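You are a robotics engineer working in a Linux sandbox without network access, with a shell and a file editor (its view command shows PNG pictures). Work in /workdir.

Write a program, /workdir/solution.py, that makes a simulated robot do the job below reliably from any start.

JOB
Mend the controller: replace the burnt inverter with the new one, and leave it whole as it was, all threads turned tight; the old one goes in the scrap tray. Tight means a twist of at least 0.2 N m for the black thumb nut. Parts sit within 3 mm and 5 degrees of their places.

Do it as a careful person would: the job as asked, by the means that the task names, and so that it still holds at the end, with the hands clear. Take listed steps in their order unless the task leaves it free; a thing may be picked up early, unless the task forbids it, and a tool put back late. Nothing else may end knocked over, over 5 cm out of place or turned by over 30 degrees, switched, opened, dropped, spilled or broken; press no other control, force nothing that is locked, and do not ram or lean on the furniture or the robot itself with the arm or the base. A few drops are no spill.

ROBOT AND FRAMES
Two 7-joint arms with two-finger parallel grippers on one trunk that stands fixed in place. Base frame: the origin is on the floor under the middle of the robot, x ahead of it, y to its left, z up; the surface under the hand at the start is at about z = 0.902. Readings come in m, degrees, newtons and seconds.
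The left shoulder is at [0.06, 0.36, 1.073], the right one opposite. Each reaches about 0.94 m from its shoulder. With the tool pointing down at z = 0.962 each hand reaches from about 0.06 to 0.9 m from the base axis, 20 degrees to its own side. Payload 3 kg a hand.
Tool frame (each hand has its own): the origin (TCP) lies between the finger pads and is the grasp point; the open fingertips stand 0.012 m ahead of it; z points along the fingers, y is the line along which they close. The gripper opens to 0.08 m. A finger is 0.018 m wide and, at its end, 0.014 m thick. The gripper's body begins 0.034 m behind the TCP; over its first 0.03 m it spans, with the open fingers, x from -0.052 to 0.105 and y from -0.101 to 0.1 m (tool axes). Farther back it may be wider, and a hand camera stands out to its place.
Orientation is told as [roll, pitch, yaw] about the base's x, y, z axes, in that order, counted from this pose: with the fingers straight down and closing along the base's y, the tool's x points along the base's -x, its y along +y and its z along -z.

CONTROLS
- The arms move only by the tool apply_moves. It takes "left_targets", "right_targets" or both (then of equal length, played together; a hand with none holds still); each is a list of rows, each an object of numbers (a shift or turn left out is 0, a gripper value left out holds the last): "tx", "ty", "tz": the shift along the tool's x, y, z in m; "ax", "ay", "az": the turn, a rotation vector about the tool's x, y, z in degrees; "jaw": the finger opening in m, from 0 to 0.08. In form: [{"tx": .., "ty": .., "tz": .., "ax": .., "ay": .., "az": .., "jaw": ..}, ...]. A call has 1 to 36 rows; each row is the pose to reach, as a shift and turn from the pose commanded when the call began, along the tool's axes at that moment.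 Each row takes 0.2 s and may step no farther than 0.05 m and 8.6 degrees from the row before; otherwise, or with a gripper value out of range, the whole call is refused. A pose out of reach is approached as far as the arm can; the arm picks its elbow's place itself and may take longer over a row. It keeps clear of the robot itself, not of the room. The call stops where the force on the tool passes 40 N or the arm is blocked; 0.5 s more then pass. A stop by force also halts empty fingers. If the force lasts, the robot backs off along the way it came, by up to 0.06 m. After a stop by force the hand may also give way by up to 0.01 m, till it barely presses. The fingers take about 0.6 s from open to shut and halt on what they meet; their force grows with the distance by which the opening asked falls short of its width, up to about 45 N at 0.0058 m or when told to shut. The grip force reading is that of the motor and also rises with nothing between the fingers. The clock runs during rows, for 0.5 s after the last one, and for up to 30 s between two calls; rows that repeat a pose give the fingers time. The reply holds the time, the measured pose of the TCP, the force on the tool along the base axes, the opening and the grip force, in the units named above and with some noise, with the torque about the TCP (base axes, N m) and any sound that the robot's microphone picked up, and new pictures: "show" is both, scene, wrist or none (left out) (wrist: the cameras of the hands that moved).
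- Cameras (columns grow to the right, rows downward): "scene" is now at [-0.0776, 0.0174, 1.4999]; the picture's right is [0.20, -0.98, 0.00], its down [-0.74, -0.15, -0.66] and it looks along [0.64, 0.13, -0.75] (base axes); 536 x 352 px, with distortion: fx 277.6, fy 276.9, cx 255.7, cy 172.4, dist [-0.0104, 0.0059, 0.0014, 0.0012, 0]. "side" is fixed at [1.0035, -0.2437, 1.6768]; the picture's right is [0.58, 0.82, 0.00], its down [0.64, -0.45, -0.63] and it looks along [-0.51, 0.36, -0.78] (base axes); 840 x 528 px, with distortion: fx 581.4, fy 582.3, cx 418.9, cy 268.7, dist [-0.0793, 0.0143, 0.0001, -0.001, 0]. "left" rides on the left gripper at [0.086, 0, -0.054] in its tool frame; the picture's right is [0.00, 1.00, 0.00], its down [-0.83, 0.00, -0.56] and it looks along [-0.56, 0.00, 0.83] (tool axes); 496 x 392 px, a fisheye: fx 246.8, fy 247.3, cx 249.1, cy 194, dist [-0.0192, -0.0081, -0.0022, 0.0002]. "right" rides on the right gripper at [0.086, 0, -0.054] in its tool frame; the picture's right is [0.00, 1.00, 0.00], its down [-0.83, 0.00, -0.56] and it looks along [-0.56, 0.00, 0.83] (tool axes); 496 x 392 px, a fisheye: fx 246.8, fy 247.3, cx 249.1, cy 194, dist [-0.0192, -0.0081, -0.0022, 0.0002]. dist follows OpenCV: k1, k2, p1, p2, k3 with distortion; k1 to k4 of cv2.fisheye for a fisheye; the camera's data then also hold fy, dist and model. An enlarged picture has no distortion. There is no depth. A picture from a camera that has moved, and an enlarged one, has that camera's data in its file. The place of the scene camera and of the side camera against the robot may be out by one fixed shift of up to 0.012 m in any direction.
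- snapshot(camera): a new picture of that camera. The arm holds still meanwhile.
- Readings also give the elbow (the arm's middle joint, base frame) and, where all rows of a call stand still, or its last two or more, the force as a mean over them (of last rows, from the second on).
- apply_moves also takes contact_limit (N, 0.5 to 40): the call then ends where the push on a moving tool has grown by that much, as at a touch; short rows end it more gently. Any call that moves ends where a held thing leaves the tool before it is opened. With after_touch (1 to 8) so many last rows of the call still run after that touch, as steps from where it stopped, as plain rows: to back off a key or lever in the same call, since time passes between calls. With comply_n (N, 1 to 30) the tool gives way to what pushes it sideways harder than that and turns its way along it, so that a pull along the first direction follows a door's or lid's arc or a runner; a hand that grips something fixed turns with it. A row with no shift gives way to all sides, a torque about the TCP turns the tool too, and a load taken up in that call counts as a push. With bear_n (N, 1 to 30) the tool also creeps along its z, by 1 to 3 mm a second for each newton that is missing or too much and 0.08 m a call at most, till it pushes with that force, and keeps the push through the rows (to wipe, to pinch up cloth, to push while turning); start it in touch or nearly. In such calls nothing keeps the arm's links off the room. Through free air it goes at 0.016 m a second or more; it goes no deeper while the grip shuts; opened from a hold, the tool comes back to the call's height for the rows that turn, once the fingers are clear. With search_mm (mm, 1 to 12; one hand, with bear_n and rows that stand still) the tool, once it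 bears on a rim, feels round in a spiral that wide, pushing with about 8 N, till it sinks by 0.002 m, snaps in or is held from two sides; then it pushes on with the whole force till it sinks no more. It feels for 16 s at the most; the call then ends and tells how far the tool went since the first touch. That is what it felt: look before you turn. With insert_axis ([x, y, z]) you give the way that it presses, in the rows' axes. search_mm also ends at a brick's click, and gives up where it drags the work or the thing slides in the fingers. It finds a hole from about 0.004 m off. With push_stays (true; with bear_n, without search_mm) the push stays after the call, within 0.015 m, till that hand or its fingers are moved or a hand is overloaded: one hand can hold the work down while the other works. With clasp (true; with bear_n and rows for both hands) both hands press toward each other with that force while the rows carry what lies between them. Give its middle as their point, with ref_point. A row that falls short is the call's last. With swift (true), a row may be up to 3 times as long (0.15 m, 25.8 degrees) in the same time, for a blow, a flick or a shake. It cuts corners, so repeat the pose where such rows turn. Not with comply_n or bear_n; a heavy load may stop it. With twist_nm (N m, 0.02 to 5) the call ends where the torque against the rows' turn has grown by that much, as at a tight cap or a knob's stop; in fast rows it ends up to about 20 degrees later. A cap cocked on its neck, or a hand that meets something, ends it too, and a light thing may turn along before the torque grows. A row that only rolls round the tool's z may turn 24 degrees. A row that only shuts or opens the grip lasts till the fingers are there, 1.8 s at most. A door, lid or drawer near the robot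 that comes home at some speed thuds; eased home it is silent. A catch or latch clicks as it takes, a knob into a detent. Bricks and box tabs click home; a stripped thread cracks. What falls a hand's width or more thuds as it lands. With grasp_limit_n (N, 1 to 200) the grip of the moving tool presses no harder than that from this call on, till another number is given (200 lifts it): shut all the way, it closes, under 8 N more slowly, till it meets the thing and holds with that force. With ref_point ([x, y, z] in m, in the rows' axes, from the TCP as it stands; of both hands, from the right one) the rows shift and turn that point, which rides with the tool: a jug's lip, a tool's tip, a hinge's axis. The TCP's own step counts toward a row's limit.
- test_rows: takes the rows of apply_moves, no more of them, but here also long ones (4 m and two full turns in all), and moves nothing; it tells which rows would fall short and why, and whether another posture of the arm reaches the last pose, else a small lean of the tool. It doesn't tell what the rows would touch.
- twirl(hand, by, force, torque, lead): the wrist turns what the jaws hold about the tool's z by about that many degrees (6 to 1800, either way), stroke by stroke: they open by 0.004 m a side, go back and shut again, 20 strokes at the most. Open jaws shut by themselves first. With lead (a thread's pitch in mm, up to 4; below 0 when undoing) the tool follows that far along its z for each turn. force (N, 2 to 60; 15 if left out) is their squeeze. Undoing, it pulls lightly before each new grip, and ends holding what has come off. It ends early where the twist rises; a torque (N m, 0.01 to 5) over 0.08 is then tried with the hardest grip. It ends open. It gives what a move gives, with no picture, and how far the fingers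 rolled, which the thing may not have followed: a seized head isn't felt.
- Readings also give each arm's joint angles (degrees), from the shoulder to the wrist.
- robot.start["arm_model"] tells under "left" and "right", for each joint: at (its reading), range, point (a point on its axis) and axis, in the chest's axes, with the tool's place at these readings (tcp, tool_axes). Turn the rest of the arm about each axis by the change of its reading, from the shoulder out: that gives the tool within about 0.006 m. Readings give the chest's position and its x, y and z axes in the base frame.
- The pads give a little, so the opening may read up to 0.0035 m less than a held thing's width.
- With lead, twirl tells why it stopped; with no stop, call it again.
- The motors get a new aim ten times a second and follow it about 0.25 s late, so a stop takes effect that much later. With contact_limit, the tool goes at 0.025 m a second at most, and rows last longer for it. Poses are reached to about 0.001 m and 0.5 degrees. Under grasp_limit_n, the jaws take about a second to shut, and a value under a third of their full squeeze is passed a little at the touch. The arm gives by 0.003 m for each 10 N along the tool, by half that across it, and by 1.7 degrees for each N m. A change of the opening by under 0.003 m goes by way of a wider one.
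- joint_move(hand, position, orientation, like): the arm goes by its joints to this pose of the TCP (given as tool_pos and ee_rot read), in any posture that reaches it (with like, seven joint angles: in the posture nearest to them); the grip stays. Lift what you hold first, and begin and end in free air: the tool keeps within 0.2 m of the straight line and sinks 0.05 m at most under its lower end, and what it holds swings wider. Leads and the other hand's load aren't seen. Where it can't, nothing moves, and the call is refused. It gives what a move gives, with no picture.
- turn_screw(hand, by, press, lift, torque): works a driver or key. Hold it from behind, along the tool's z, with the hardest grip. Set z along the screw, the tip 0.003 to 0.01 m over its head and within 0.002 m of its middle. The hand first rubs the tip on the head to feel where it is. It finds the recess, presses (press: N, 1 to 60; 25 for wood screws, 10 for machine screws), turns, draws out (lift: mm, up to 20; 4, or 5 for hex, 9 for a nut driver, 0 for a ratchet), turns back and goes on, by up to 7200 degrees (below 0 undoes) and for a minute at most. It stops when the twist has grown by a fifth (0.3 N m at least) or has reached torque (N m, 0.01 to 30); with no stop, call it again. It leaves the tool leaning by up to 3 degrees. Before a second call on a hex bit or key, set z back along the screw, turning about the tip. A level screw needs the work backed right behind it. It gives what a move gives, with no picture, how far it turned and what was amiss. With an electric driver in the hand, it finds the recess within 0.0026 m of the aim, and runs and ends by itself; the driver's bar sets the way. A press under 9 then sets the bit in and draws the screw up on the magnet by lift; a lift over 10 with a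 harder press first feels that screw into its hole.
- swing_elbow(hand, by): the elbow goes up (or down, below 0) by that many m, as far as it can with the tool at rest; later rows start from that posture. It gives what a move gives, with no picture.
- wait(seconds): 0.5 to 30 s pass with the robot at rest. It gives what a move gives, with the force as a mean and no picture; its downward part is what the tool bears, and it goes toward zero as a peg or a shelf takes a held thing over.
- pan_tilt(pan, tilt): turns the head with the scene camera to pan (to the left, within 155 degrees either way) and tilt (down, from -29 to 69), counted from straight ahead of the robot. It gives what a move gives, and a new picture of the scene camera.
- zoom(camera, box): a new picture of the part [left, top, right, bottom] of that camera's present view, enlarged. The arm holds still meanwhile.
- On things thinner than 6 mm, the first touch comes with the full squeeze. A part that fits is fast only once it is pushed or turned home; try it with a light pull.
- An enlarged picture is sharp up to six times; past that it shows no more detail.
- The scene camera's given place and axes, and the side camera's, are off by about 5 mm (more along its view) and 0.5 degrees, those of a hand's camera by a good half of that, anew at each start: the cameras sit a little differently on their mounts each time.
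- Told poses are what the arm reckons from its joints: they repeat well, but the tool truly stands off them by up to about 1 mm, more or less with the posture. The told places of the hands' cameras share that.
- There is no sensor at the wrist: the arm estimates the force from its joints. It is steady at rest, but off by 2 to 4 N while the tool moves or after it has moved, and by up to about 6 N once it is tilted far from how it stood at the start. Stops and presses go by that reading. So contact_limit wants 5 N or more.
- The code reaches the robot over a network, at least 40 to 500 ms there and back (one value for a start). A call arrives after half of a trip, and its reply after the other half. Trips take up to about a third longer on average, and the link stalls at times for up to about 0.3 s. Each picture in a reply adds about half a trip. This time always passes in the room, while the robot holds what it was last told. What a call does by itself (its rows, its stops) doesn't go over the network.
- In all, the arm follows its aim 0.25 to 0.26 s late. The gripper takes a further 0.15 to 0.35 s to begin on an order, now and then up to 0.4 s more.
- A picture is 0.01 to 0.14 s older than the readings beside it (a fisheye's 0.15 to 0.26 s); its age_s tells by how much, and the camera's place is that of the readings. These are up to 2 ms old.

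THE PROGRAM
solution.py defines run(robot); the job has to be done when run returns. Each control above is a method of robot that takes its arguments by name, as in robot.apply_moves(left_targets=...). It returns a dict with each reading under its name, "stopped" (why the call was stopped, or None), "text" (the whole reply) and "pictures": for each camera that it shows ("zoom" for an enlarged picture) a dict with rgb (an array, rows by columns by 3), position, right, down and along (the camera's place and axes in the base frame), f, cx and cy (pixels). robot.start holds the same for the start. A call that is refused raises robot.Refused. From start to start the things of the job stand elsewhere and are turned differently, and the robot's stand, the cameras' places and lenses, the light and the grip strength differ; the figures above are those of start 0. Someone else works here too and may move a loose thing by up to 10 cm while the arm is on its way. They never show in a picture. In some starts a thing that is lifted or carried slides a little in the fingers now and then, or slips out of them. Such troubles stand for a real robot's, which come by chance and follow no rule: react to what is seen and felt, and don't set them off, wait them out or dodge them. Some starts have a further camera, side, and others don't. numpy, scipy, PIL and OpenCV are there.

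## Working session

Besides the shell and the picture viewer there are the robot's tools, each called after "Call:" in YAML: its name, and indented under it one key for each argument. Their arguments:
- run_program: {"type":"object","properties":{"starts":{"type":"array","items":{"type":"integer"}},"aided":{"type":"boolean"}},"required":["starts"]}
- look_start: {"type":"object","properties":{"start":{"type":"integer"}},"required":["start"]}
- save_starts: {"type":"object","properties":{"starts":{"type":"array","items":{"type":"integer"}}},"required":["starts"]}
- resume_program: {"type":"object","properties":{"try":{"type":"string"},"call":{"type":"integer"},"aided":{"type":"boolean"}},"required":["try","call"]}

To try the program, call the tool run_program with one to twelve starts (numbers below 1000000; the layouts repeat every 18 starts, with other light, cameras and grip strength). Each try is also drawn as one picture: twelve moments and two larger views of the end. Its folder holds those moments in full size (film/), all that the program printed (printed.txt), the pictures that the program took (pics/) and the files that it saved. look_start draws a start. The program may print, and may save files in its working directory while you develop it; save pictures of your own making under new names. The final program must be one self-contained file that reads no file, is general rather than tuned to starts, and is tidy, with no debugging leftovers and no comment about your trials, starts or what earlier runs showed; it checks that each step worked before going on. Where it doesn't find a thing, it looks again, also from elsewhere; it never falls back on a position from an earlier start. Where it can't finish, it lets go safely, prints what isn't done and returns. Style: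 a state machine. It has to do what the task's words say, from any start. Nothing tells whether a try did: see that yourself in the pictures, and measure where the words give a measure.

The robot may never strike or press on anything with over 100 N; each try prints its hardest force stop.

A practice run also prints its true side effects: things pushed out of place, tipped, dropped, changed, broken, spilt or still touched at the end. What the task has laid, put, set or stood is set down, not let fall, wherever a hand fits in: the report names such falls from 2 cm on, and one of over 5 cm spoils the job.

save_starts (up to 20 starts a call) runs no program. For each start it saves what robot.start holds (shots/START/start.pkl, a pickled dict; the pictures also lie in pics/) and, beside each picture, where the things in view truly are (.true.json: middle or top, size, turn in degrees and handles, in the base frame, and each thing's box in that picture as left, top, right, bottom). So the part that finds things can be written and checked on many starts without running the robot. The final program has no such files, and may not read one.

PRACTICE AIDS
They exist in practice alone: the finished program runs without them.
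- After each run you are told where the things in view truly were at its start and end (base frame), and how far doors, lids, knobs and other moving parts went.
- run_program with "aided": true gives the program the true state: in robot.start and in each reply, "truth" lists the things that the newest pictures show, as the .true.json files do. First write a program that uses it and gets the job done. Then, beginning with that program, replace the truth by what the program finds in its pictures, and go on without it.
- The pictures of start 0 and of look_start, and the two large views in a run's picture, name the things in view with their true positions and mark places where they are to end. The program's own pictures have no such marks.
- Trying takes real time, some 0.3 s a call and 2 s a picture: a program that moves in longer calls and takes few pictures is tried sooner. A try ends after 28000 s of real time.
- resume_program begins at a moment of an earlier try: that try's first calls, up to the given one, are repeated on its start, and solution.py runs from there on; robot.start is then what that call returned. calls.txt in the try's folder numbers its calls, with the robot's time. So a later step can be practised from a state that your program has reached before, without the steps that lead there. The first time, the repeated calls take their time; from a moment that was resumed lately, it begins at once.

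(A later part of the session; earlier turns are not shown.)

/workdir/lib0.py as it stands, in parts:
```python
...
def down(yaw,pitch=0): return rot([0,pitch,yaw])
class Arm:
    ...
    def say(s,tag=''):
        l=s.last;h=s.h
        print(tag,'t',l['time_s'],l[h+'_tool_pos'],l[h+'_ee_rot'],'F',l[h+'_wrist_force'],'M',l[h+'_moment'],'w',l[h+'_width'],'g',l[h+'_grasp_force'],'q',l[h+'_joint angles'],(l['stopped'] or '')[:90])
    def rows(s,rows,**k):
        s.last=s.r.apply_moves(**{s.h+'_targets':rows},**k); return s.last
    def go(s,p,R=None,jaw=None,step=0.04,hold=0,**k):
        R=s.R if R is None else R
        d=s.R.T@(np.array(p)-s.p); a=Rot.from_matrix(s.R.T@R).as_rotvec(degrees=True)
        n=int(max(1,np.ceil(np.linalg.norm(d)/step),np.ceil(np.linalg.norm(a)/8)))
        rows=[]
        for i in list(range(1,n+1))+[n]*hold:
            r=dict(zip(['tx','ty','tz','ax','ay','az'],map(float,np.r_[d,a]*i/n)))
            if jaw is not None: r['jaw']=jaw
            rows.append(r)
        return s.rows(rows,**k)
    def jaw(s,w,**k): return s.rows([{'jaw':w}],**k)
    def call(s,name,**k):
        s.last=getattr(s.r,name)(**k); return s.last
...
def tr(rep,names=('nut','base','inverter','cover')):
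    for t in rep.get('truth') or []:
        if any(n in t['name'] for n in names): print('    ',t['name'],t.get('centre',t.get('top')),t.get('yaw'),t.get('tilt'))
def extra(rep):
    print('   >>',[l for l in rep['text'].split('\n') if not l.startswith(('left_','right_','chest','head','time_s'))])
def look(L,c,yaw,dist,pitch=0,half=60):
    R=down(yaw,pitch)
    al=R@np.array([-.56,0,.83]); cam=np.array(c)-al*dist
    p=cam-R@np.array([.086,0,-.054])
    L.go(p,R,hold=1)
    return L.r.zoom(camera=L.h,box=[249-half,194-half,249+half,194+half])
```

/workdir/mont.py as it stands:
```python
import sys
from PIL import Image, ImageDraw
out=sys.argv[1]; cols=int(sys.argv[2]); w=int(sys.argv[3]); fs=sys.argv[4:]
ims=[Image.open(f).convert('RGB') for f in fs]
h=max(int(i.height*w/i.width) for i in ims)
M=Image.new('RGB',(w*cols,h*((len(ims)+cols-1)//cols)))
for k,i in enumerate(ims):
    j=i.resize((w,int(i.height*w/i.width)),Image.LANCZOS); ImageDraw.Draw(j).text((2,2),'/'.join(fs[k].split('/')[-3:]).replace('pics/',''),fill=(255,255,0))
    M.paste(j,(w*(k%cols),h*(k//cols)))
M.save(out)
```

View /workdir/v/a.png

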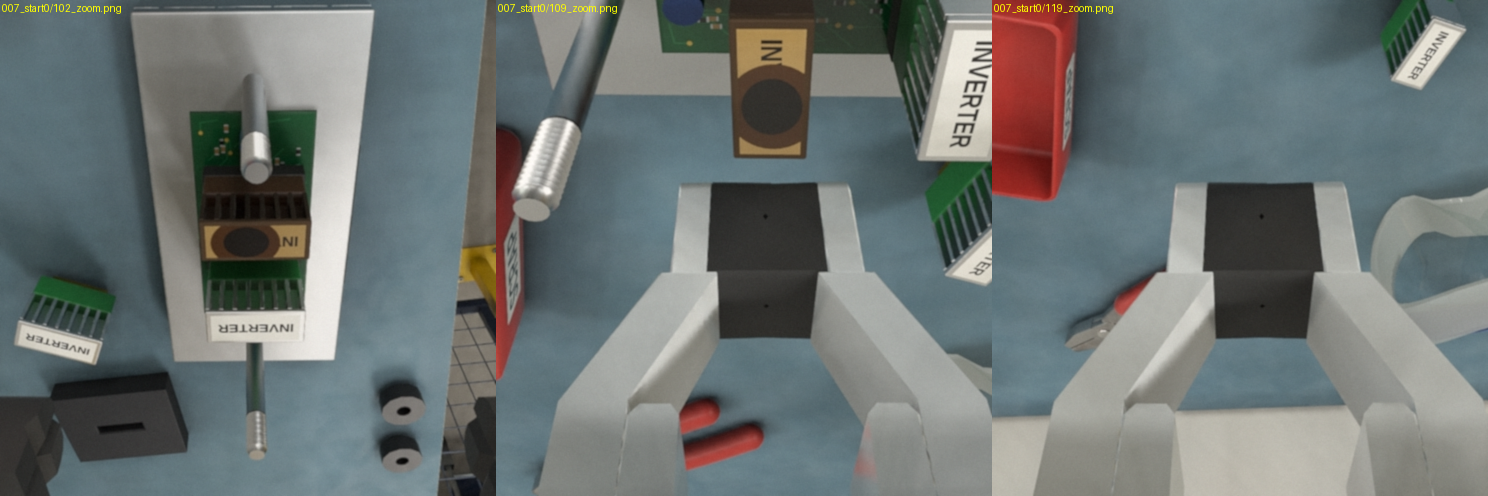

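```bash
cd /workdir; sed -i "s/if not l.startswith(('left_'/if not l.startswith(('left j','right j','left_'/; s/    print('   >>',\[\(.*\)\])$/    e=[\1]\n    if e: print('   >>',e)/; s/np.ceil(np.linalg.norm(a)\/8)))/np.ceil(np.linalg.norm(a)\/8)));n=min(n,36-hold)/" lib0.py; cat lib0.py > solution.py; cat >> solution.py <<'E'
def run(robot):
    L=Arm(robot,'left')
    L.go([.58,.1,1.15],down(0))
    L.call('joint_move',hand='left',position=[.58,.1,1.15],orientation=[0,0,0],like=[14,5,12,105,0,70,26])
    c=np.array([0.5965,0.030,.97])
    L.go(c+[0,0,.06],down(-98),jaw=.055,hold=1)
    L.go(c+[0,0,-.002],down(-98),step=.015,hold=1,contact_limit=8); L.say()
    L.jaw(0,grasp_limit_n=200); L.say('shut')
    robot.zoom(camera='left',box=[169,190,329,350])
    for i in range(8):
        L.rows([{'tz':-.002}]*3); print(L.p,L.last['left_wrist_force'],L.last['stopped']); extra(L.last)
    L.go(L.p+[0,0,.08],step=.02,hold=1); L.say('up')
    z=robot.zoom(camera='left',box=[169,190,329,350]); tr(z,['base','inv'])
    L.go([.707,-.143,1.05],down(-20)); L.go([.707,-.143,.965],down(-20)); L.say()
    L.go([.707,-.143,.94],down(-20),contact_limit=5,step=.003); L.say('set')
    L.jaw(.055);L.go(L.p+[0,0,.14])
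    c=[.5965,.03,.94]
    for yaw,pitch in ((-8,20),(-98,25),(-188,10)):
        z=look(L,c,yaw,.2,pitch=pitch,half=42)
    tr(z,['base','inv'])
    print(robot.test_rows(left_targets=[{'tx':.4}]))
E
```

```text
(no output)
```

Call:
resume_program:
  try: "runs/006_start0"
  call: 83
  aided: true

```text
start 0: the program ran to its end; ended at 413 s after 28 calls; force stops 0; side effects: none; picture: runs/008_start0/film.png
truly, at the start (base frame, m): motor controller base middle [0.6, 0.05, 0.95], turned -98.0 degrees; inverter middle [0.696, 0.091, 0.923], turned -119.0 degrees; blue controller cover middle [0.6, 0.05, 0.953], turned -98.0 degrees; black thumb nut middle [0.608, 0.11, 0.987], turned -98.0 degrees; black thumb nut middle [0.592, -0.009, 0.987], turned -98.0 degrees; scrap top [0.707, -0.143, 0.906], turned 160.0 degrees; spares holder middle [0.7, 0.19, 0.909], turned -90.0 degrees; scrap tray middle [0.707, -0.143, 0.919], turned 160.0 degrees; parts scale middle [0.698, -0.45, 0.911], turned -90.0 degrees; parts scale tare button middle [0.612, -0.505, 0.921], slid to -0.0 (shut 0.0, open 0.002); safety goggles middle [0.898, 0.15, 0.939], turned -70.0 degrees
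truly, at the end (base frame, m): motor controller base middle [0.663, -0.103, 0.972], turned -29.0 degrees; inverter middle [0.646, -0.094, 0.977], turned -29.0 degrees; inverter middle [0.696, 0.091, 0.923], turned -119.0 degrees; blue controller cover middle [0.563, -0.207, 0.929], turned -87.0 degrees; black thumb nut middle [0.53, 0.25, 0.909], turned 68.0 degrees; black thumb nut middle [0.53, 0.199, 0.909], turned 68.0 degrees; burnt inverter middle [0.683, -0.113, 0.969], turned -29.0 degrees; scrap top [0.672, -0.119, 0.906], turned 152.0 degrees; scrap tray middle [0.672, -0.119, 0.919], turned 152.0 degrees; spares holder middle [0.7, 0.19, 0.909], turned -90.0 degrees; left rework bench drawer middle [0.696, -0.071, 0.778], slid to 0.0 (shut 0.0, open 0.415); safety goggles middle [0.898, 0.15, 0.939], turned -70.0 degrees; pliers middle [0.942, -0.105, 0.91], turned -60.0 degrees; parts scale middle [0.698, -0.45, 0.911], turned -90.0 degrees; parts scale tare button middle [0.612, -0.505, 0.921], slid to -0.0 (shut 0.0, open 0.002)
truly, parts that move: parts scale tare button slides from 0 (shut) to 2 (open) mm: -0 at the start, -0 to -0 on the way, -0 at the end; left rework bench drawer slides from 0 (shut) to 415 (open) mm: 0 at the start, 0 to 0 on the way, 0 at the end
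and 0.0 degrees; no clear posture reaches the last pose from here)', 'left hand would fall short': 'row 1 (row 1: the arm is stretched; short by 0.209 m and 0.0 degrees; no clear posture reaches the last pose from here)', 'truth': [{'name': 'motor controller base', 'centre': [0.663, -0.103, 0.972], 'size': [0.17, 0.084, 0.096], 'yaw': -29.0, 'tilt': 14, 'foot_top_z': [0.905, 1.04]}, {'name': 'inverter', 'centre': [0.646, -0.094, 0.977], 'size': [0.016, 0.038, 0.042], 'yaw': -29.0, 'tilt': 14, 'foot_top_z': [0.954, 0.999]}, {'name': 'inverter', 'centre': [0.696, 0.091, 0.923], 'size': [0.016, 0.038, 0.042], 'yaw': -119.0, 'tilt': 0, 'foot_top_z': [0.902, 0.944]}, {'name': 'blue controller cover', 'centre': [0.563, -0.207, 0.929], 'size': [0.154, 0.058, 0.054], 'yaw': -87.0, 'tilt': 0, 'foot_top_z': [0.902, 0.956]}, {'name': 'black thumb nut', 'centre': [0.53, 0.25, 0.909], 'size': [0.026, 0.026, 0.014], 'yaw': 68.0, 'tilt': 0, 'foot_top_z': [0.902, 0.916]}, {'name': 'black thumb nut', 'centre': [0.53, 0.199, 0.909], 'size': [0.026, 0.026, 0.014], 'yaw': 68.0, 'tilt': 0, 'foot_top_z': [0.902, 0.916]}, {'name': 'burnt inverter', 'centre': [0.683, -0.113, 0.969], 'size': [0.016, 0.038, 0.042], 'yaw': -29.0, 'tilt': 21, 'foot_top_z': [0.946, 0.992]}, {'name': 'scrap', 'top': [0.672, -0.119, 0.906], 'size': [0.124, 0.104], 'yaw': 152.0}, {'name': 'scrap tray', 'centre': [0.672, -0.119, 0.919], 'size': [0.13, 0.11, 0.035], 'yaw': 152.0, 'tilt': 0, 'foot_top_z': [0.902, 0.937]}, {'name': 'spares holder', 'centre': [0.7, 0.19, 0.909], 'size': [0.06, 0.07, 0.014], 'yaw': -90.0, 'tilt': 0, 'foot_top_z': [0.902, 0.916]}, {'name': 'left rework bench drawer', 'centre': [0.696, -0.071, 0.778], 'handles': [[0.514, -0.071, 0.798]], 'moves': 'slides', 'axis': [-1.0, 0.0, 0.0], 'now': 0.0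, 'shut_open': [0.0, 0.415]}, {'name': 'safety goggles', 'centre': [0.898, 0.15, 0.939], 'size': [0.164, 0.159, 0.076], 'yaw': -70.0, 'tilt': 1, 'foot_top_z': [0.901, 0.978]}, {'name': 'pliers', 'centre': [0.942, -0.105, 0.91], 'size': [0.173, 0.04, 0.016], 'yaw': -60.0, 'tilt': 1, 'foot_top_z': [0.9, 0.919], 'handles': [[0.928, -0.066, 0.909]]}, {'name': 'parts scale', 'centre': [0.698, -0.45, 0.911], 'size': [0.17, 0.22, 0.018], 'yaw': -90.0, 'tilt': 0, 'foot_top_z': [0.902, 0.92]}, {'name': 'parts scale tare button', 'centre': [0.612, -0.505, 0.921], 'handles': [[0.612, -0.505, 0.923]], 'moves': 'slides', 'axis': [0.0, 0.0, -1.0], 'now': -0.0, 'shut_open': [0.0, 0.002]}], 'pictures': {}}
```

```bash
cd /workdir; tail -1 runs/008*/calls.txt; cut -c1-200 runs/008*/printed.txt | head -12; python mont.py v/a.png 3 496 $(ls runs/008_start0/pics/*.png | tail -5)
```

```text
111 412.7 s test_rows
 t 381.4 [0.5958, 0.0307, 0.9682] [0.0, 0.0, -97.9] F [-0.5, 0.0, 0.4] M [0.04, -0.2, 0.0] w 0.055 g 0.1 q [5.4, 22.5, 28.7, 107.0, -13.1, 53.7, -57.9] 
shut t 383.1 [0.5966, 0.0308, 0.9684] [0.0, 0.0, -97.9] F [-0.4, -0.2, 0.2] M [0.1, -0.12, -0.03] w 0.0372 g 45.2 q [5.4, 22.5, 28.7, 106.9, -13.1, 53.8, -57.9] 
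[0.5966 0.0308 0.9684] [-0.1, 0.0, -2.5] None
[0.5966 0.0303 0.9701] [-0.9, 0.9, -5.7] None
[0.5966 0.0303 0.972 ] [-0.9, 0.7, -5.8] None
[0.5967 0.0304 0.9741] [-1.2, 0.2, -5.9] None
[0.5969 0.0306 0.9761] [-0.9, 0.1, -6.3] None
[0.5968 0.0308 0.978 ] [-0.9, 0.3, -6.1] None
[0.5959 0.0306 0.9801] [-0.3, -0.3, -5.9] None
[0.5961 0.0308 0.9823] [-0.6, 0.2, -5.8] None
up t 394.8 [0.5959, 0.0302, 1.0639] [0.0, -0.2, -97.9] F [-0.5, 0.7, -7.0] M [-0.09, -0.07, 0.04] w 0.0372 g 44.8 q [4.3, 16.3, 30.3, 100.6, -8.7, 65.3, -60.7] 
     motor controller base [0.599, 0.053, 1.039] -98.0 13
```

View /workdir/v/a.png

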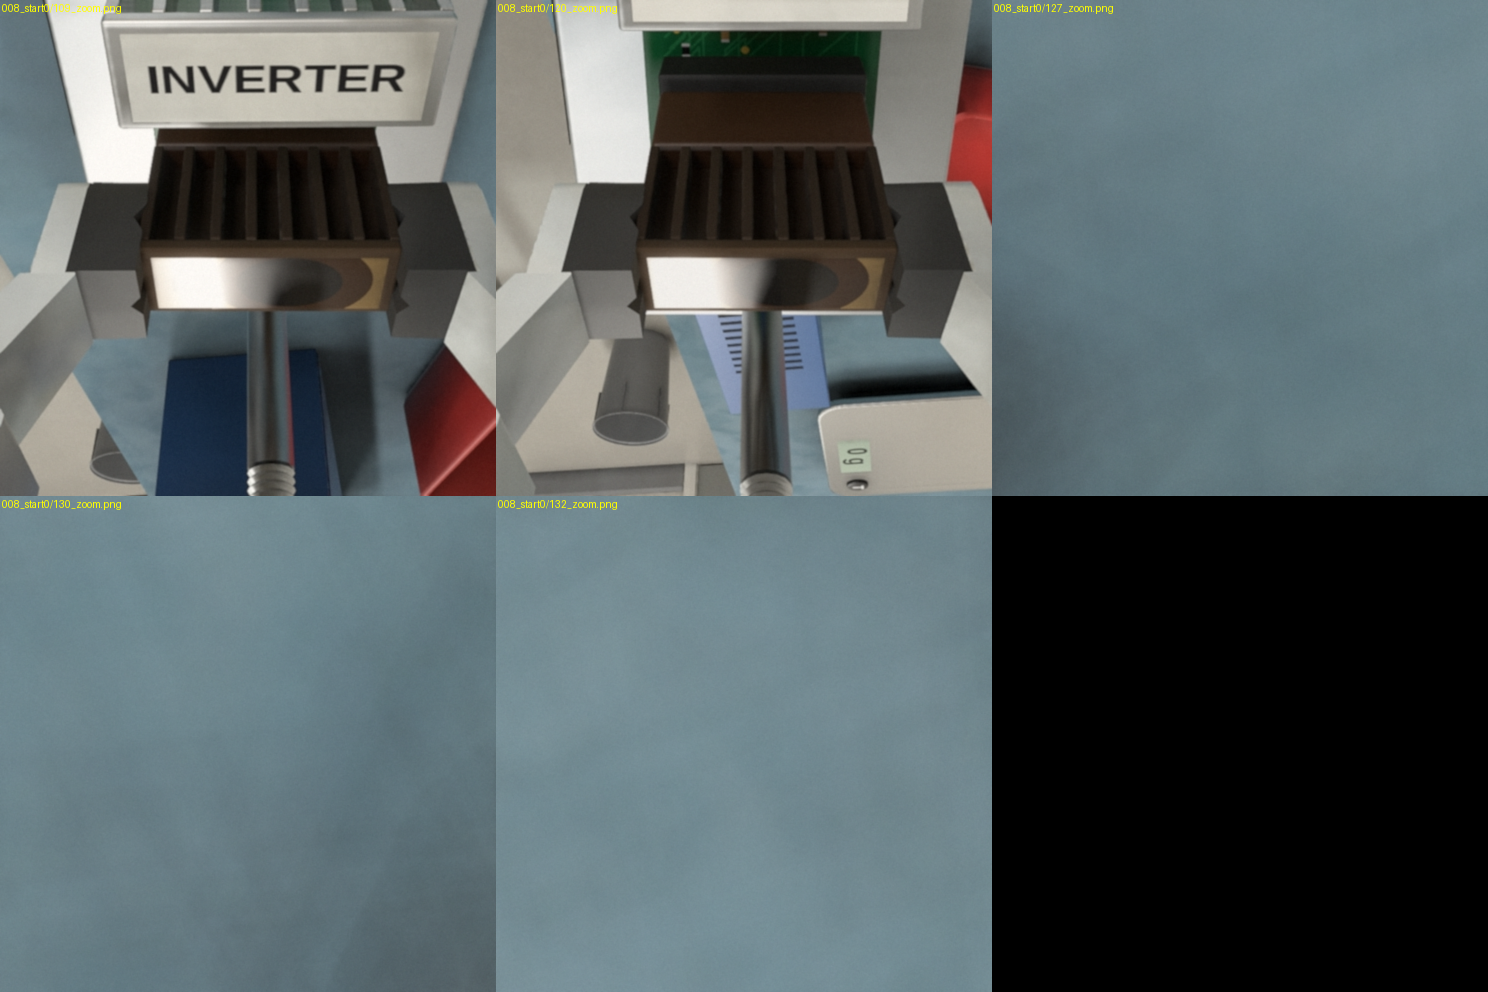

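```bash
cd /workdir; cat >> lib0.py <<'E'
import builtins
_f=open('log.txt','w')
def print(*a): builtins.print(*a,file=_f,flush=True)
def sync(A,B): A.last=B.last
E
cat lib0.py > solution.py; cat >> solution.py <<'E'
def run(robot):
    L=Arm(robot,'left'); Rr=Arm(robot,'right')
    L.go([.58,.1,1.15],down(0))
    L.call('joint_move',hand='left',position=[.58,.1,1.15],orientation=[0,0,0],like=[14,5,12,105,0,70,26])
    L.go([.5,.02,1.42],down(-90),jaw=.04)
    robot.pan_tilt(pan=0,tilt=0)
    robot.zoom(camera='scene',box=[156,106,356,238]); L.say()
    L.go([.5,.02,1.42],down(-180),jaw=.04)
    robot.zoom(camera='scene',box=[156,106,356,238]); L.say()
    L.go([.5,.02,1.42],down(-90),jaw=.04)
    robot.pan_tilt(pan=0,tilt=35)
    c=np.array([0.5965,0.030,.97])
    ex=np.array([np.cos(np.radians(-98)),np.sin(np.radians(-98)),0])
    L.go(c+[0,0,.06],down(-98),jaw=.055,hold=1)
    L.go(c+[0,0,-.002],down(-98),step=.015,hold=1,contact_limit=8); L.say()
    L.jaw(0,grasp_limit_n=200); L.say('shut')
    sync(Rr,L)
    R=down(82,-30); tip=c+ex*.045; tip[2]=.926+.0045
    p=tip-R[:,2]*.012
    Rr.go(p+ex*.08+[0,0,.15],R,jaw=.04); Rr.say()
    Rr.go(p+ex*.01+[0,0,.03],R,jaw=.04,contact_limit=8); Rr.say(); extra(Rr.last)
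    Rr.go(p+[0,0,.004],R,contact_limit=8); Rr.say(); extra(Rr.last)
    Rr.go(p+[0,0,-.01],R,contact_limit=8,step=.002); Rr.say()
    Rr.go(Rr.p+[0,0,-.004],R,hold=2); Rr.say('press'); extra(Rr.last)
    robot.zoom(camera='scene',box=[156,106,356,238])
    robot.snapshot(camera='side')
    for i in range(12):
        L.rows([{'tz':-.0015}]*3); print(L.p,L.last['left_wrist_force'],L.last['right_wrist_force'],L.last['stopped']); extra(L.last)
    z=robot.zoom(camera='scene',box=[156,106,356,238]); tr(z,['base','inv'])
E
```

```text
(no output)
```

Call:
resume_program:
  try: "runs/006_start0"
  call: 83
  aided: true

```text
start 0: the program ran to its end; ended at 422 s after 32 calls; force stops 0; side effects: mc burnt is still touched; picture: runs/009_start0/film.png
truly, at the start (base frame, m): motor controller base middle [0.6, 0.05, 0.95], turned -98.0 degrees; inverter middle [0.696, 0.091, 0.923], turned -119.0 degrees; blue controller cover middle [0.6, 0.05, 0.953], turned -98.0 degrees; black thumb nut middle [0.608, 0.11, 0.987], turned -98.0 degrees; black thumb nut middle [0.592, -0.009, 0.987], turned -98.0 degrees; scrap top [0.707, -0.143, 0.906], turned 160.0 degrees; spares holder middle [0.7, 0.19, 0.909], turned -90.0 degrees; scrap tray middle [0.707, -0.143, 0.919], turned 160.0 degrees; parts scale middle [0.698, -0.45, 0.911], turned -90.0 degrees; parts scale tare button middle [0.612, -0.505, 0.921], slid to -0.0 (shut 0.0, open 0.002); safety goggles middle [0.898, 0.15, 0.939], turned -70.0 degrees
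truly, at the end (base frame, m): motor controller base middle [0.599, 0.054, 0.954], turned -98.0 degrees; inverter middle [0.602, 0.074, 0.952], turned -98.0 degrees; inverter middle [0.696, 0.091, 0.923], turned -119.0 degrees; blue controller cover middle [0.57, -0.2, 0.929], turned -90.0 degrees; black thumb nut middle [0.53, 0.25, 0.909], turned 68.0 degrees; black thumb nut middle [0.53, 0.199, 0.909], turned 68.0 degrees; burnt inverter middle [0.596, 0.033, 0.955], turned -97.0 degrees; scrap top [0.707, -0.143, 0.906], turned 160.0 degrees; scrap tray middle [0.707, -0.143, 0.919], turned 160.0 degrees; spares holder middle [0.7, 0.19, 0.909], turned -90.0 degrees; left rework bench drawer middle [0.696, -0.071, 0.778], slid to 0.0 (shut 0.0, open 0.415); safety goggles middle [0.898, 0.15, 0.939], turned -70.0 degrees; pliers middle [0.942, -0.105, 0.91], turned -60.0 degrees; parts scale middle [0.698, -0.45, 0.911], turned -90.0 degrees
truly, parts that move: parts scale tare button slides from 0 (shut) to 2 (open) mm: -0 at the start, -0 to -0 on the way, -0 at the end; left rework bench drawer slides from 0 (shut) to 415 (open) mm: 0 at the start, 0 to 0 on the way, 0 at the end
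```

```bash
cd /workdir; tail -1 runs/009*/calls.txt; cut -c1-220 runs/009*/log.txt; python mont.py v/a.png 2 800 $(ls runs/009_start0/pics/*{zoom,side}.png | tail -5)
```

```text
115 422.4 s zoom
 t 377.8 [0.5015, 0.0223, 1.4131] [0.1, -0.1, -87.7] F [-1.3, -0.3, -0.6] M [0.09, -0.13, 0.01] w 0.04 g 0.0 q [25.5, 27.7, 30.6, 25.9, -17.6, 128.2, -45.7] 
 t 381.7 [0.4997, 0.0222, 1.4151] [0.3, 0.2, -133.8] F [-1.1, -0.2, 0.2] M [-0.03, -0.08, -0.06] w 0.04 g 0.0 q [29.9, 26.4, 18.8, 26.4, -10.7, 127.6, -93.6] 
 t 391.1 [0.5955, 0.0299, 0.9685] [0.0, 0.3, -98.0] F [-0.7, -0.4, -0.1] M [0.09, -0.14, -0.02] w 0.055 g 0.1 q [31.8, 20.0, -0.1, 107.1, -0.3, 53.0, -66.1] 
shut t 392.9 [0.5964, 0.0299, 0.969] [-0.1, 0.3, -98.0] F [-0.2, -0.4, -0.2] M [0.18, -0.07, -0.07] w 0.0372 g 44.9 q [31.8, 20.1, -0.1, 106.9, -0.3, 53.2, -66.2] 
 t 395.8 [0.5786, -0.0997, 1.0905] [-0.2, -29.9, 82.2] F [-3.2, -0.3, 4.3] M [-0.34, -0.04, -0.48] w 0.04 g 0.0 q [13.9, -1.6, 7.1, 122.6, 35.3, 49.1, -82.3] 
 t 404.1 [0.5866, -0.0395, 0.9871] [-0.1, -29.9, 82.1] F [-2.9, -1.6, 4.4] M [-0.1, -0.18, -0.15] w 0.04 g 0.2 q [139.4, -31.7, -109.3, 124.1, -9.4, 27.9, -51.7] stopped in row 4 (right hand): the force on the tool chang
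   >> ["stopped in row 4 (right hand): the force on the tool changed by as much as was asked (hand on the other arm); the commanded pose now lies on the row's line, as far along as the tool got"]
 t 405.1 [0.5869, -0.0392, 0.9869] [-0.4, -30.4, 82.2] F [-3.5, -2.5, 5.4] M [-0.06, 0.08, -0.25] w 0.04 g 0.0 q [139.3, -32.0, -109.1, 124.3, -9.6, 27.3, -51.8] stopped in row 1 (right hand): the force on the tool chang
   >> ["stopped in row 1 (right hand): the force on the tool changed by as much as was asked (hand on the other arm); the commanded pose now lies on the row's line, as far along as the tool got"]
 t 406.4 [0.587, -0.0391, 0.9869] [0.2, -30.4, 81.9] F [-2.1, -1.0, 4.3] M [-0.2, 0.06, -0.32] w 0.04 g 0.0 q [139.2, -32.3, -109.1, 124.0, -9.6, 27.8, -51.7] stopped in row 3 (right hand): the force on the tool changed 
press t 407.6 [0.5873, -0.0397, 0.9866] [-0.1, -30.3, 82.1] F [-3.5, -0.8, 12.1] M [0.21, 0.0, -0.25] w 0.04 g 0.1 q [139.3, -32.2, -109.2, 124.1, -9.8, 27.7, -51.7] 
[0.5965 0.0297 0.9689] [1.1, -0.7, -2.0] [-3.0, -0.4, 11.9] None
[0.5965 0.0297 0.9689] [2.2, -1.5, -5.7] [-3.0, -0.2, 11.5] None
[0.5965 0.0297 0.9689] [2.7, -1.8, -7.5] [-3.4, -1.3, 11.9] None
[0.5963 0.0302 0.9689] [2.6, -1.3, -11.1] [-3.7, -0.7, 11.5] None
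[0.5966 0.0306 0.9694] [1.8, 0.6, -15.7] [-3.4, -1.2, 13.3] None
[0.5965 0.0306 0.9707] [2.1, 1.8, -17.7] [-3.3, -0.3, 15.6] None
[0.5965 0.0309 0.9713] [2.3, 1.3, -19.2] [-4.5, -1.9, 15.9] None
[0.5965 0.0313 0.972 ] [2.8, 1.1, -20.5] [-4.8, -0.3, 17.6] None
[0.5962 0.0312 0.9728] [2.9, 2.2, -22.2] [-5.6, -2.2, 21.0] None
[0.5959 0.0313 0.9735] [4.0, 1.6, -23.8] [-5.4, -2.9, 20.1] None
[0.5961 0.0317 0.9743] [4.0, 1.5, -24.8] [-5.3, -3.5, 22.3] None
[0.5959 0.0319 0.9751] [4.3, 1.5, -26.1] [-7.0, -1.5, 23.3] None
     motor controller base [0.599, 0.054, 0.954] -98.0 3
     inverter [0.602, 0.074, 0.952] -98.0 3
     inverter [0.696, 0.091, 0.923] -119.0 0
     burnt inverter [0.596, 0.033, 0.955] -97.0 2
```

View /workdir/v/a.png

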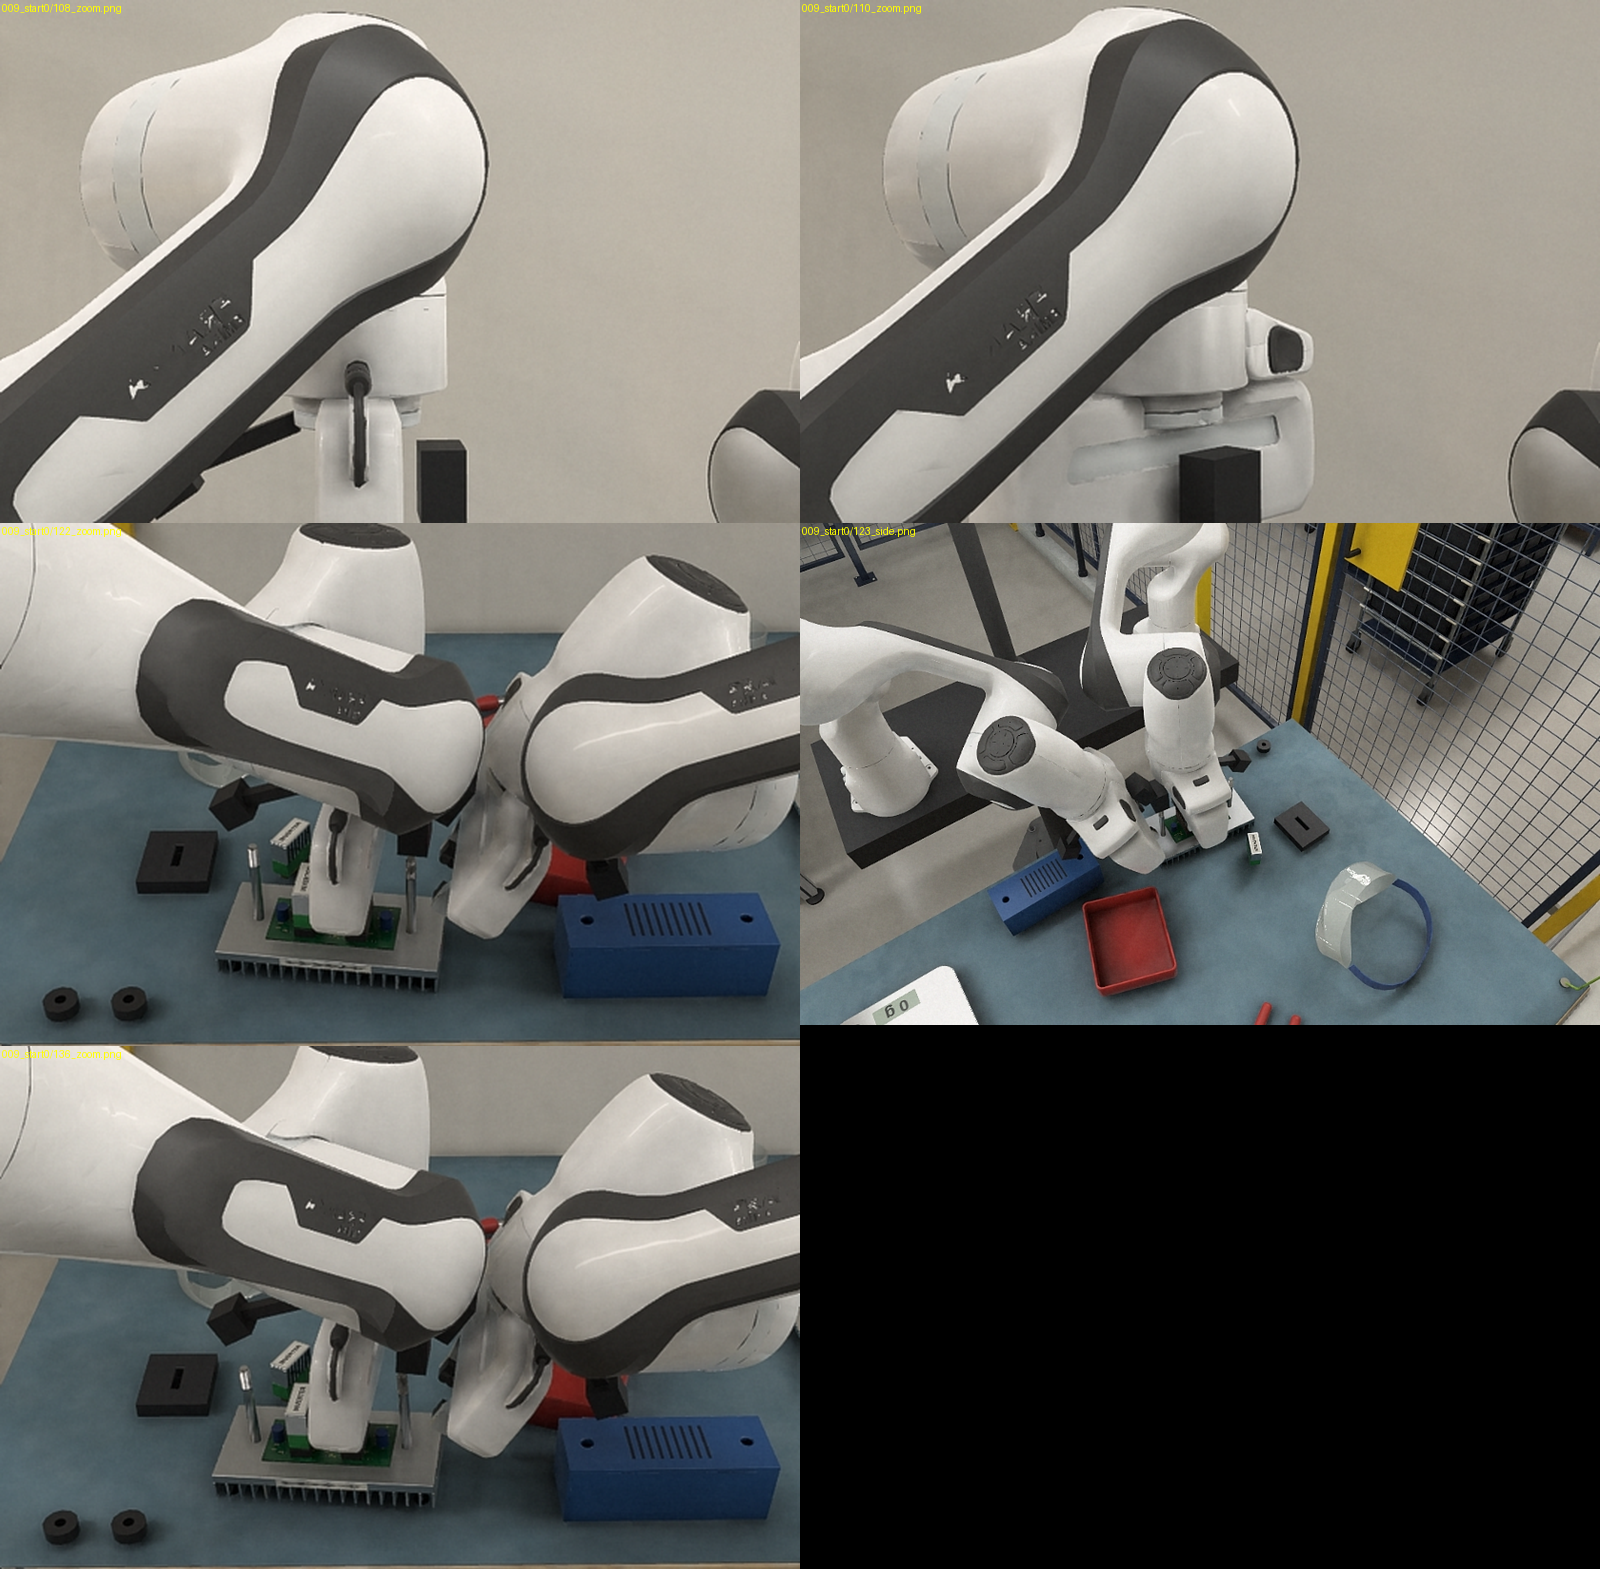

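```bash
cd /workdir; cat lib0.py > solution.py; cat >> solution.py <<'E'
def run(robot):
    L=Arm(robot,'left'); Rr=Arm(robot,'right')
    L.go([.58,.1,1.15],down(0))
    L.call('joint_move',hand='left',position=[.58,.25,1.15],orientation=[0,0,0],like=[14,5,12,105,0,70,26])
    sync(Rr,L)
    R=down(90,-56); p=np.array([.58,-.15,1.25])-R@np.array([.086,0,-.054])
    Rr.go(p,R,hold=1); Rr.say()
    for yaw in (0,90,0,-90,-180):
        L.go([.58,.25,1.15],down(yaw),jaw=.04,hold=1)
        robot.zoom(camera='right',box=[149,94,349,294]); L.say()
    Rr.go([.58,-.25,1.15],down(82))
    c=np.array([0.5965,0.030,.97])
    ex=np.array([np.cos(np.radians(-98)),np.sin(np.radians(-98)),0]); ey=np.array([-ex[1],ex[0],0])
    L.go(c+[0,0,.06],down(-98),jaw=.055,hold=1)
    L.go(c+[0,0,-.002],down(-98),step=.015,hold=1,contact_limit=8); L.say()
    L.jaw(0,grasp_limit_n=200); L.say('shut')
    sync(Rr,L)
    R=down(82,-28); tip=c+ex*.05-ey*.034; tip[2]=.926+.0045
    p=tip-R[:,2]*.012
    Rr.go(p+ex*.08+[0,0,.12],R,jaw=.08); Rr.say()
    Rr.go(p+ex*.01+[0,0,.02],R,contact_limit=8); Rr.say(); extra(Rr.last)
    Rr.go(p+[0,0,.004],R,contact_limit=8); Rr.say(); extra(Rr.last)
    Rr.go(p+[0,0,-.01],R,contact_limit=8,step=.002); Rr.say();extra(Rr.last)
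    Rr.go(Rr.p+[0,0,-.009],R,hold=2); Rr.say('press'); extra(Rr.last)
    robot.zoom(camera='side',box=[300,200,540,400])
    for i in range(12):
        L.rows([{'tz':-.0015}]*3); print(L.p,L.last['left_wrist_force'],L.last['right_wrist_force'],L.last['stopped']); extra(L.last)
    z=robot.zoom(camera='side',box=[300,200,540,400]); tr(z,['base','inv'])
E
cat > dev.py <<'E'
import json,numpy as np,cv2
from PIL import Image
def load(f):
    d=json.load(open(f[:-4]+'.json'))
    d={k:(np.array(v) if isinstance(v,list) else v) for k,v in d.items()}
    d['rgb']=np.array(Image.open(f).convert('RGB')); return d
def save(f,a): Image.fromarray(np.clip(a,0,255).astype(np.uint8)).save(f)
E
```

```text
(no output)
```

Call:
resume_program:
  try: "runs/006_start0"
  call: 83
  aided: true

```text
start 0: the program ran to its end; ended at 429 s after 36 calls; force stops 0; side effects: mc base is still touched; mc burnt is still touched; mc cover is still touched; picture: runs/010_start0/film.png
truly, at the start (base frame, m): motor controller base middle [0.6, 0.05, 0.95], turned -98.0 degrees; inverter middle [0.696, 0.091, 0.923], turned -119.0 degrees; blue controller cover middle [0.6, 0.05, 0.953], turned -98.0 degrees; black thumb nut middle [0.608, 0.11, 0.987], turned -98.0 degrees; black thumb nut middle [0.592, -0.009, 0.987], turned -98.0 degrees; scrap top [0.707, -0.143, 0.906], turned 160.0 degrees; spares holder middle [0.7, 0.19, 0.909], turned -90.0 degrees; scrap tray middle [0.707, -0.143, 0.919], turned 160.0 degrees; parts scale middle [0.698, -0.45, 0.911], turned -90.0 degrees; parts scale tare button middle [0.612, -0.505, 0.921], slid to -0.0 (shut 0.0, open 0.002); safety goggles middle [0.898, 0.15, 0.939], turned -70.0 degrees
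truly, at the end (base frame, m): motor controller base middle [0.6, 0.051, 0.964], turned -97.0 degrees; inverter middle [0.602, 0.07, 0.963], turned -97.0 degrees; inverter middle [0.696, 0.091, 0.923], turned -119.0 degrees; blue controller cover middle [0.57, -0.2, 0.929], turned -90.0 degrees; black thumb nut middle [0.53, 0.25, 0.909], turned 68.0 degrees; black thumb nut middle [0.53, 0.199, 0.909], turned 68.0 degrees; burnt inverter middle [0.596, 0.031, 0.964], turned -98.0 degrees; scrap top [0.707, -0.143, 0.906], turned 160.0 degrees; scrap tray middle [0.707, -0.143, 0.919], turned 160.0 degrees; spares holder middle [0.7, 0.19, 0.909], turned -90.0 degrees; left rework bench drawer middle [0.696, -0.071, 0.778], slid to 0.0 (shut 0.0, open 0.415); safety goggles middle [0.898, 0.15, 0.939], turned -70.0 degrees; pliers middle [0.942, -0.105, 0.91], turned -60.0 degrees; parts scale middle [0.698, -0.45, 0.911], turned -90.0 degrees
truly, parts that move: parts scale tare button slides from 0 (shut) to 2 (open) mm: -0 at the start, -0 to -0 on the way, -0 at the end; left rework bench drawer slides from 0 (shut) to 415 (open) mm: 0 at the start, 0 to 0 on the way, 0 at the end
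```

```bash
cd /workdir; tail -1 runs/010*/calls.txt; cut -c1-150 runs/010*/log.txt; python mont.py v/a.png 3 600 $(ls runs/010_start0/pics/*zoom.png | tail -6)
```

```text
119 429.4 s zoom
 t 377.8 [0.5797, -0.0566, 1.2918] [-0.2, -56.0, 90.0] F [-2.4, -0.1, 4.8] M [-0.3, 0.03, -0.28] w 0.08 g 0.1 q [14.9, -4.4, 2.0, 104.8, 57.5, 70.1, -
 t 379.3 [0.5798, 0.2503, 1.1498] [0.3, 0.1, 0.1] F [-0.7, -0.1, -0.7] M [0.11, -0.13, -0.07] w 0.055 g 0.0 q [3.6, -5.4, 8.1, 113.1, 0.5, 72.4, 11.6]
 t 382.6 [0.5803, 0.2498, 1.1503] [-0.1, 0.0, 89.7] F [0.1, 0.1, 0.1] M [0.03, -0.08, 0.09] w 0.04 g 0.1 q [0.3, -5.5, 11.2, 113.0, 1.1, 72.3, 100.8] 
 t 386.0 [0.5804, 0.2498, 1.1504] [-0.2, -0.1, 0.1] F [-1.7, -0.1, 1.1] M [-0.01, -0.19, -0.13] w 0.04 g 0.1 q [3.9, -5.5, 7.7, 113.1, 0.9, 72.1, 11.4
 t 389.3 [0.5798, 0.2497, 1.1494] [-0.2, 0.0, -90.0] F [-0.3, -0.4, 0.1] M [0.13, -0.09, 0.08] w 0.04 g 0.1 q [7.4, -5.3, 4.4, 113.1, 0.5, 72.4, -78.4
 t 392.7 [0.5796, 0.2497, 1.1501] [-0.2, 0.0, 179.9] F [-1.0, 0.4, 0.1] M [0.02, -0.28, -0.05] w 0.04 g 0.1 q [10.8, -5.4, 1.2, 113.1, -0.1, 72.3, -16
 t 401.4 [0.597, 0.0304, 0.9685] [0.1, -0.1, -98.0] F [-0.6, -0.3, 0.4] M [0.09, -0.02, -0.03] w 0.055 g 0.0 q [23.6, 20.3, 8.7, 107.1, -3.7, 52.9, -6
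shut t 402.6 [0.597, 0.0305, 0.9684] [0.3, -0.1, -97.9] F [2.1, -0.4, 0.3] M [0.07, -0.15, -0.1] w 0.0372 g 44.4 q [23.6, 20.1, 8.7, 107.3, -3.8, 52.5
 t 404.2 [0.544, -0.0998, 1.061] [0.3, -27.8, 81.9] F [-2.1, -0.9, 4.8] M [-0.14, 0.11, -0.23] w 0.08 g 0.1 q [16.8, -4.6, 6.4, 130.0, 35.2, 45.1, -82
 t 411.0 [0.5541, -0.0302, 0.9605] [-0.2, -28.0, 82.1] F [-3.0, -1.4, 3.5] M [-0.11, 0.03, -0.36] w 0.08 g 0.0 q [-28.5, 20.6, 60.4, 129.3, 11.4, 23.5
 t 412.2 [0.5537, -0.0276, 0.9569] [-0.2, -27.9, 82.2] F [-2.5, 0.3, 2.3] M [-0.07, 0.03, -0.36] w 0.08 g 0.1 q [-28.5, 21.9, 60.5, 129.3, 8.8, 22.9, 
   >> ["stopped in row 1 (right hand): the force on the tool changed by as much as was asked; the commanded pose now lies on the row's line, as far al
 t 413.4 [0.5543, -0.0279, 0.9559] [-0.2, -27.2, 81.9] F [-3.6, 0.7, 5.1] M [-0.39, -0.34, -0.25] w 0.08 g 0.0 q [-27.6, 21.6, 59.5, 129.1, 8.3, 23.2,
   >> ["stopped in row 3 (right hand): the force on the tool changed by as much as was asked; the commanded pose now lies on the row's line, as far al
press t 414.6 [0.554, -0.0275, 0.954] [-0.3, -26.4, 82.0] F [-3.1, 1.7, 18.9] M [-1.82, 0.3, -0.48] w 0.08 g 0.1 q [-26.2, 21.4, 58.2, 128.8, 7.4, 23.
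[0.5967 0.0305 0.9684] [1.0, -0.2, -1.8] [-4.0, 1.4, 18.6] None
[0.5961 0.0307 0.9696] [-0.7, 0.9, -4.4] [-4.3, 2.0, 19.3] None
[0.5962 0.0309 0.9713] [0.0, 1.4, -4.8] [-4.5, 1.1, 20.3] None
[0.5968 0.0302 0.9729] [-0.5, -0.1, -5.4] [-4.4, 1.0, 19.4] None
[0.5963 0.0308 0.9744] [0.2, 0.0, -5.4] [-5.0, 0.1, 18.8] None
[0.5962 0.0307 0.9755] [-0.1, 1.0, -5.5] [-6.0, 1.1, 19.1] None
[0.596  0.031  0.9766] [0.1, 0.5, -5.4] [-5.5, 2.2, 19.4] None
[0.5961 0.0309 0.9775] [0.0, 0.5, -7.9] [-5.1, 1.1, 18.5] None
[0.596  0.0312 0.9793] [-0.3, 0.6, -7.9] [-4.0, 0.4, 20.7] None
[0.597  0.0306 0.9803] [-0.9, 1.5, -8.1] [-3.3, 0.2, 19.6] None
[0.5965 0.0309 0.9825] [-0.9, -0.1, -8.2] [-4.5, -0.2, 18.4] None
[0.5966 0.0308 0.984 ] [-1.0, 2.5, -8.4] [-5.2, 0.2, 17.6] None
     motor controller base [0.6, 0.051, 0.964] -98.0 3
     inverter [0.602, 0.07, 0.963] -98.0 3
     inverter [0.696, 0.091, 0.923] -119.0 0
     burnt inverter [0.596, 0.031, 0.964] -98.0 0
```

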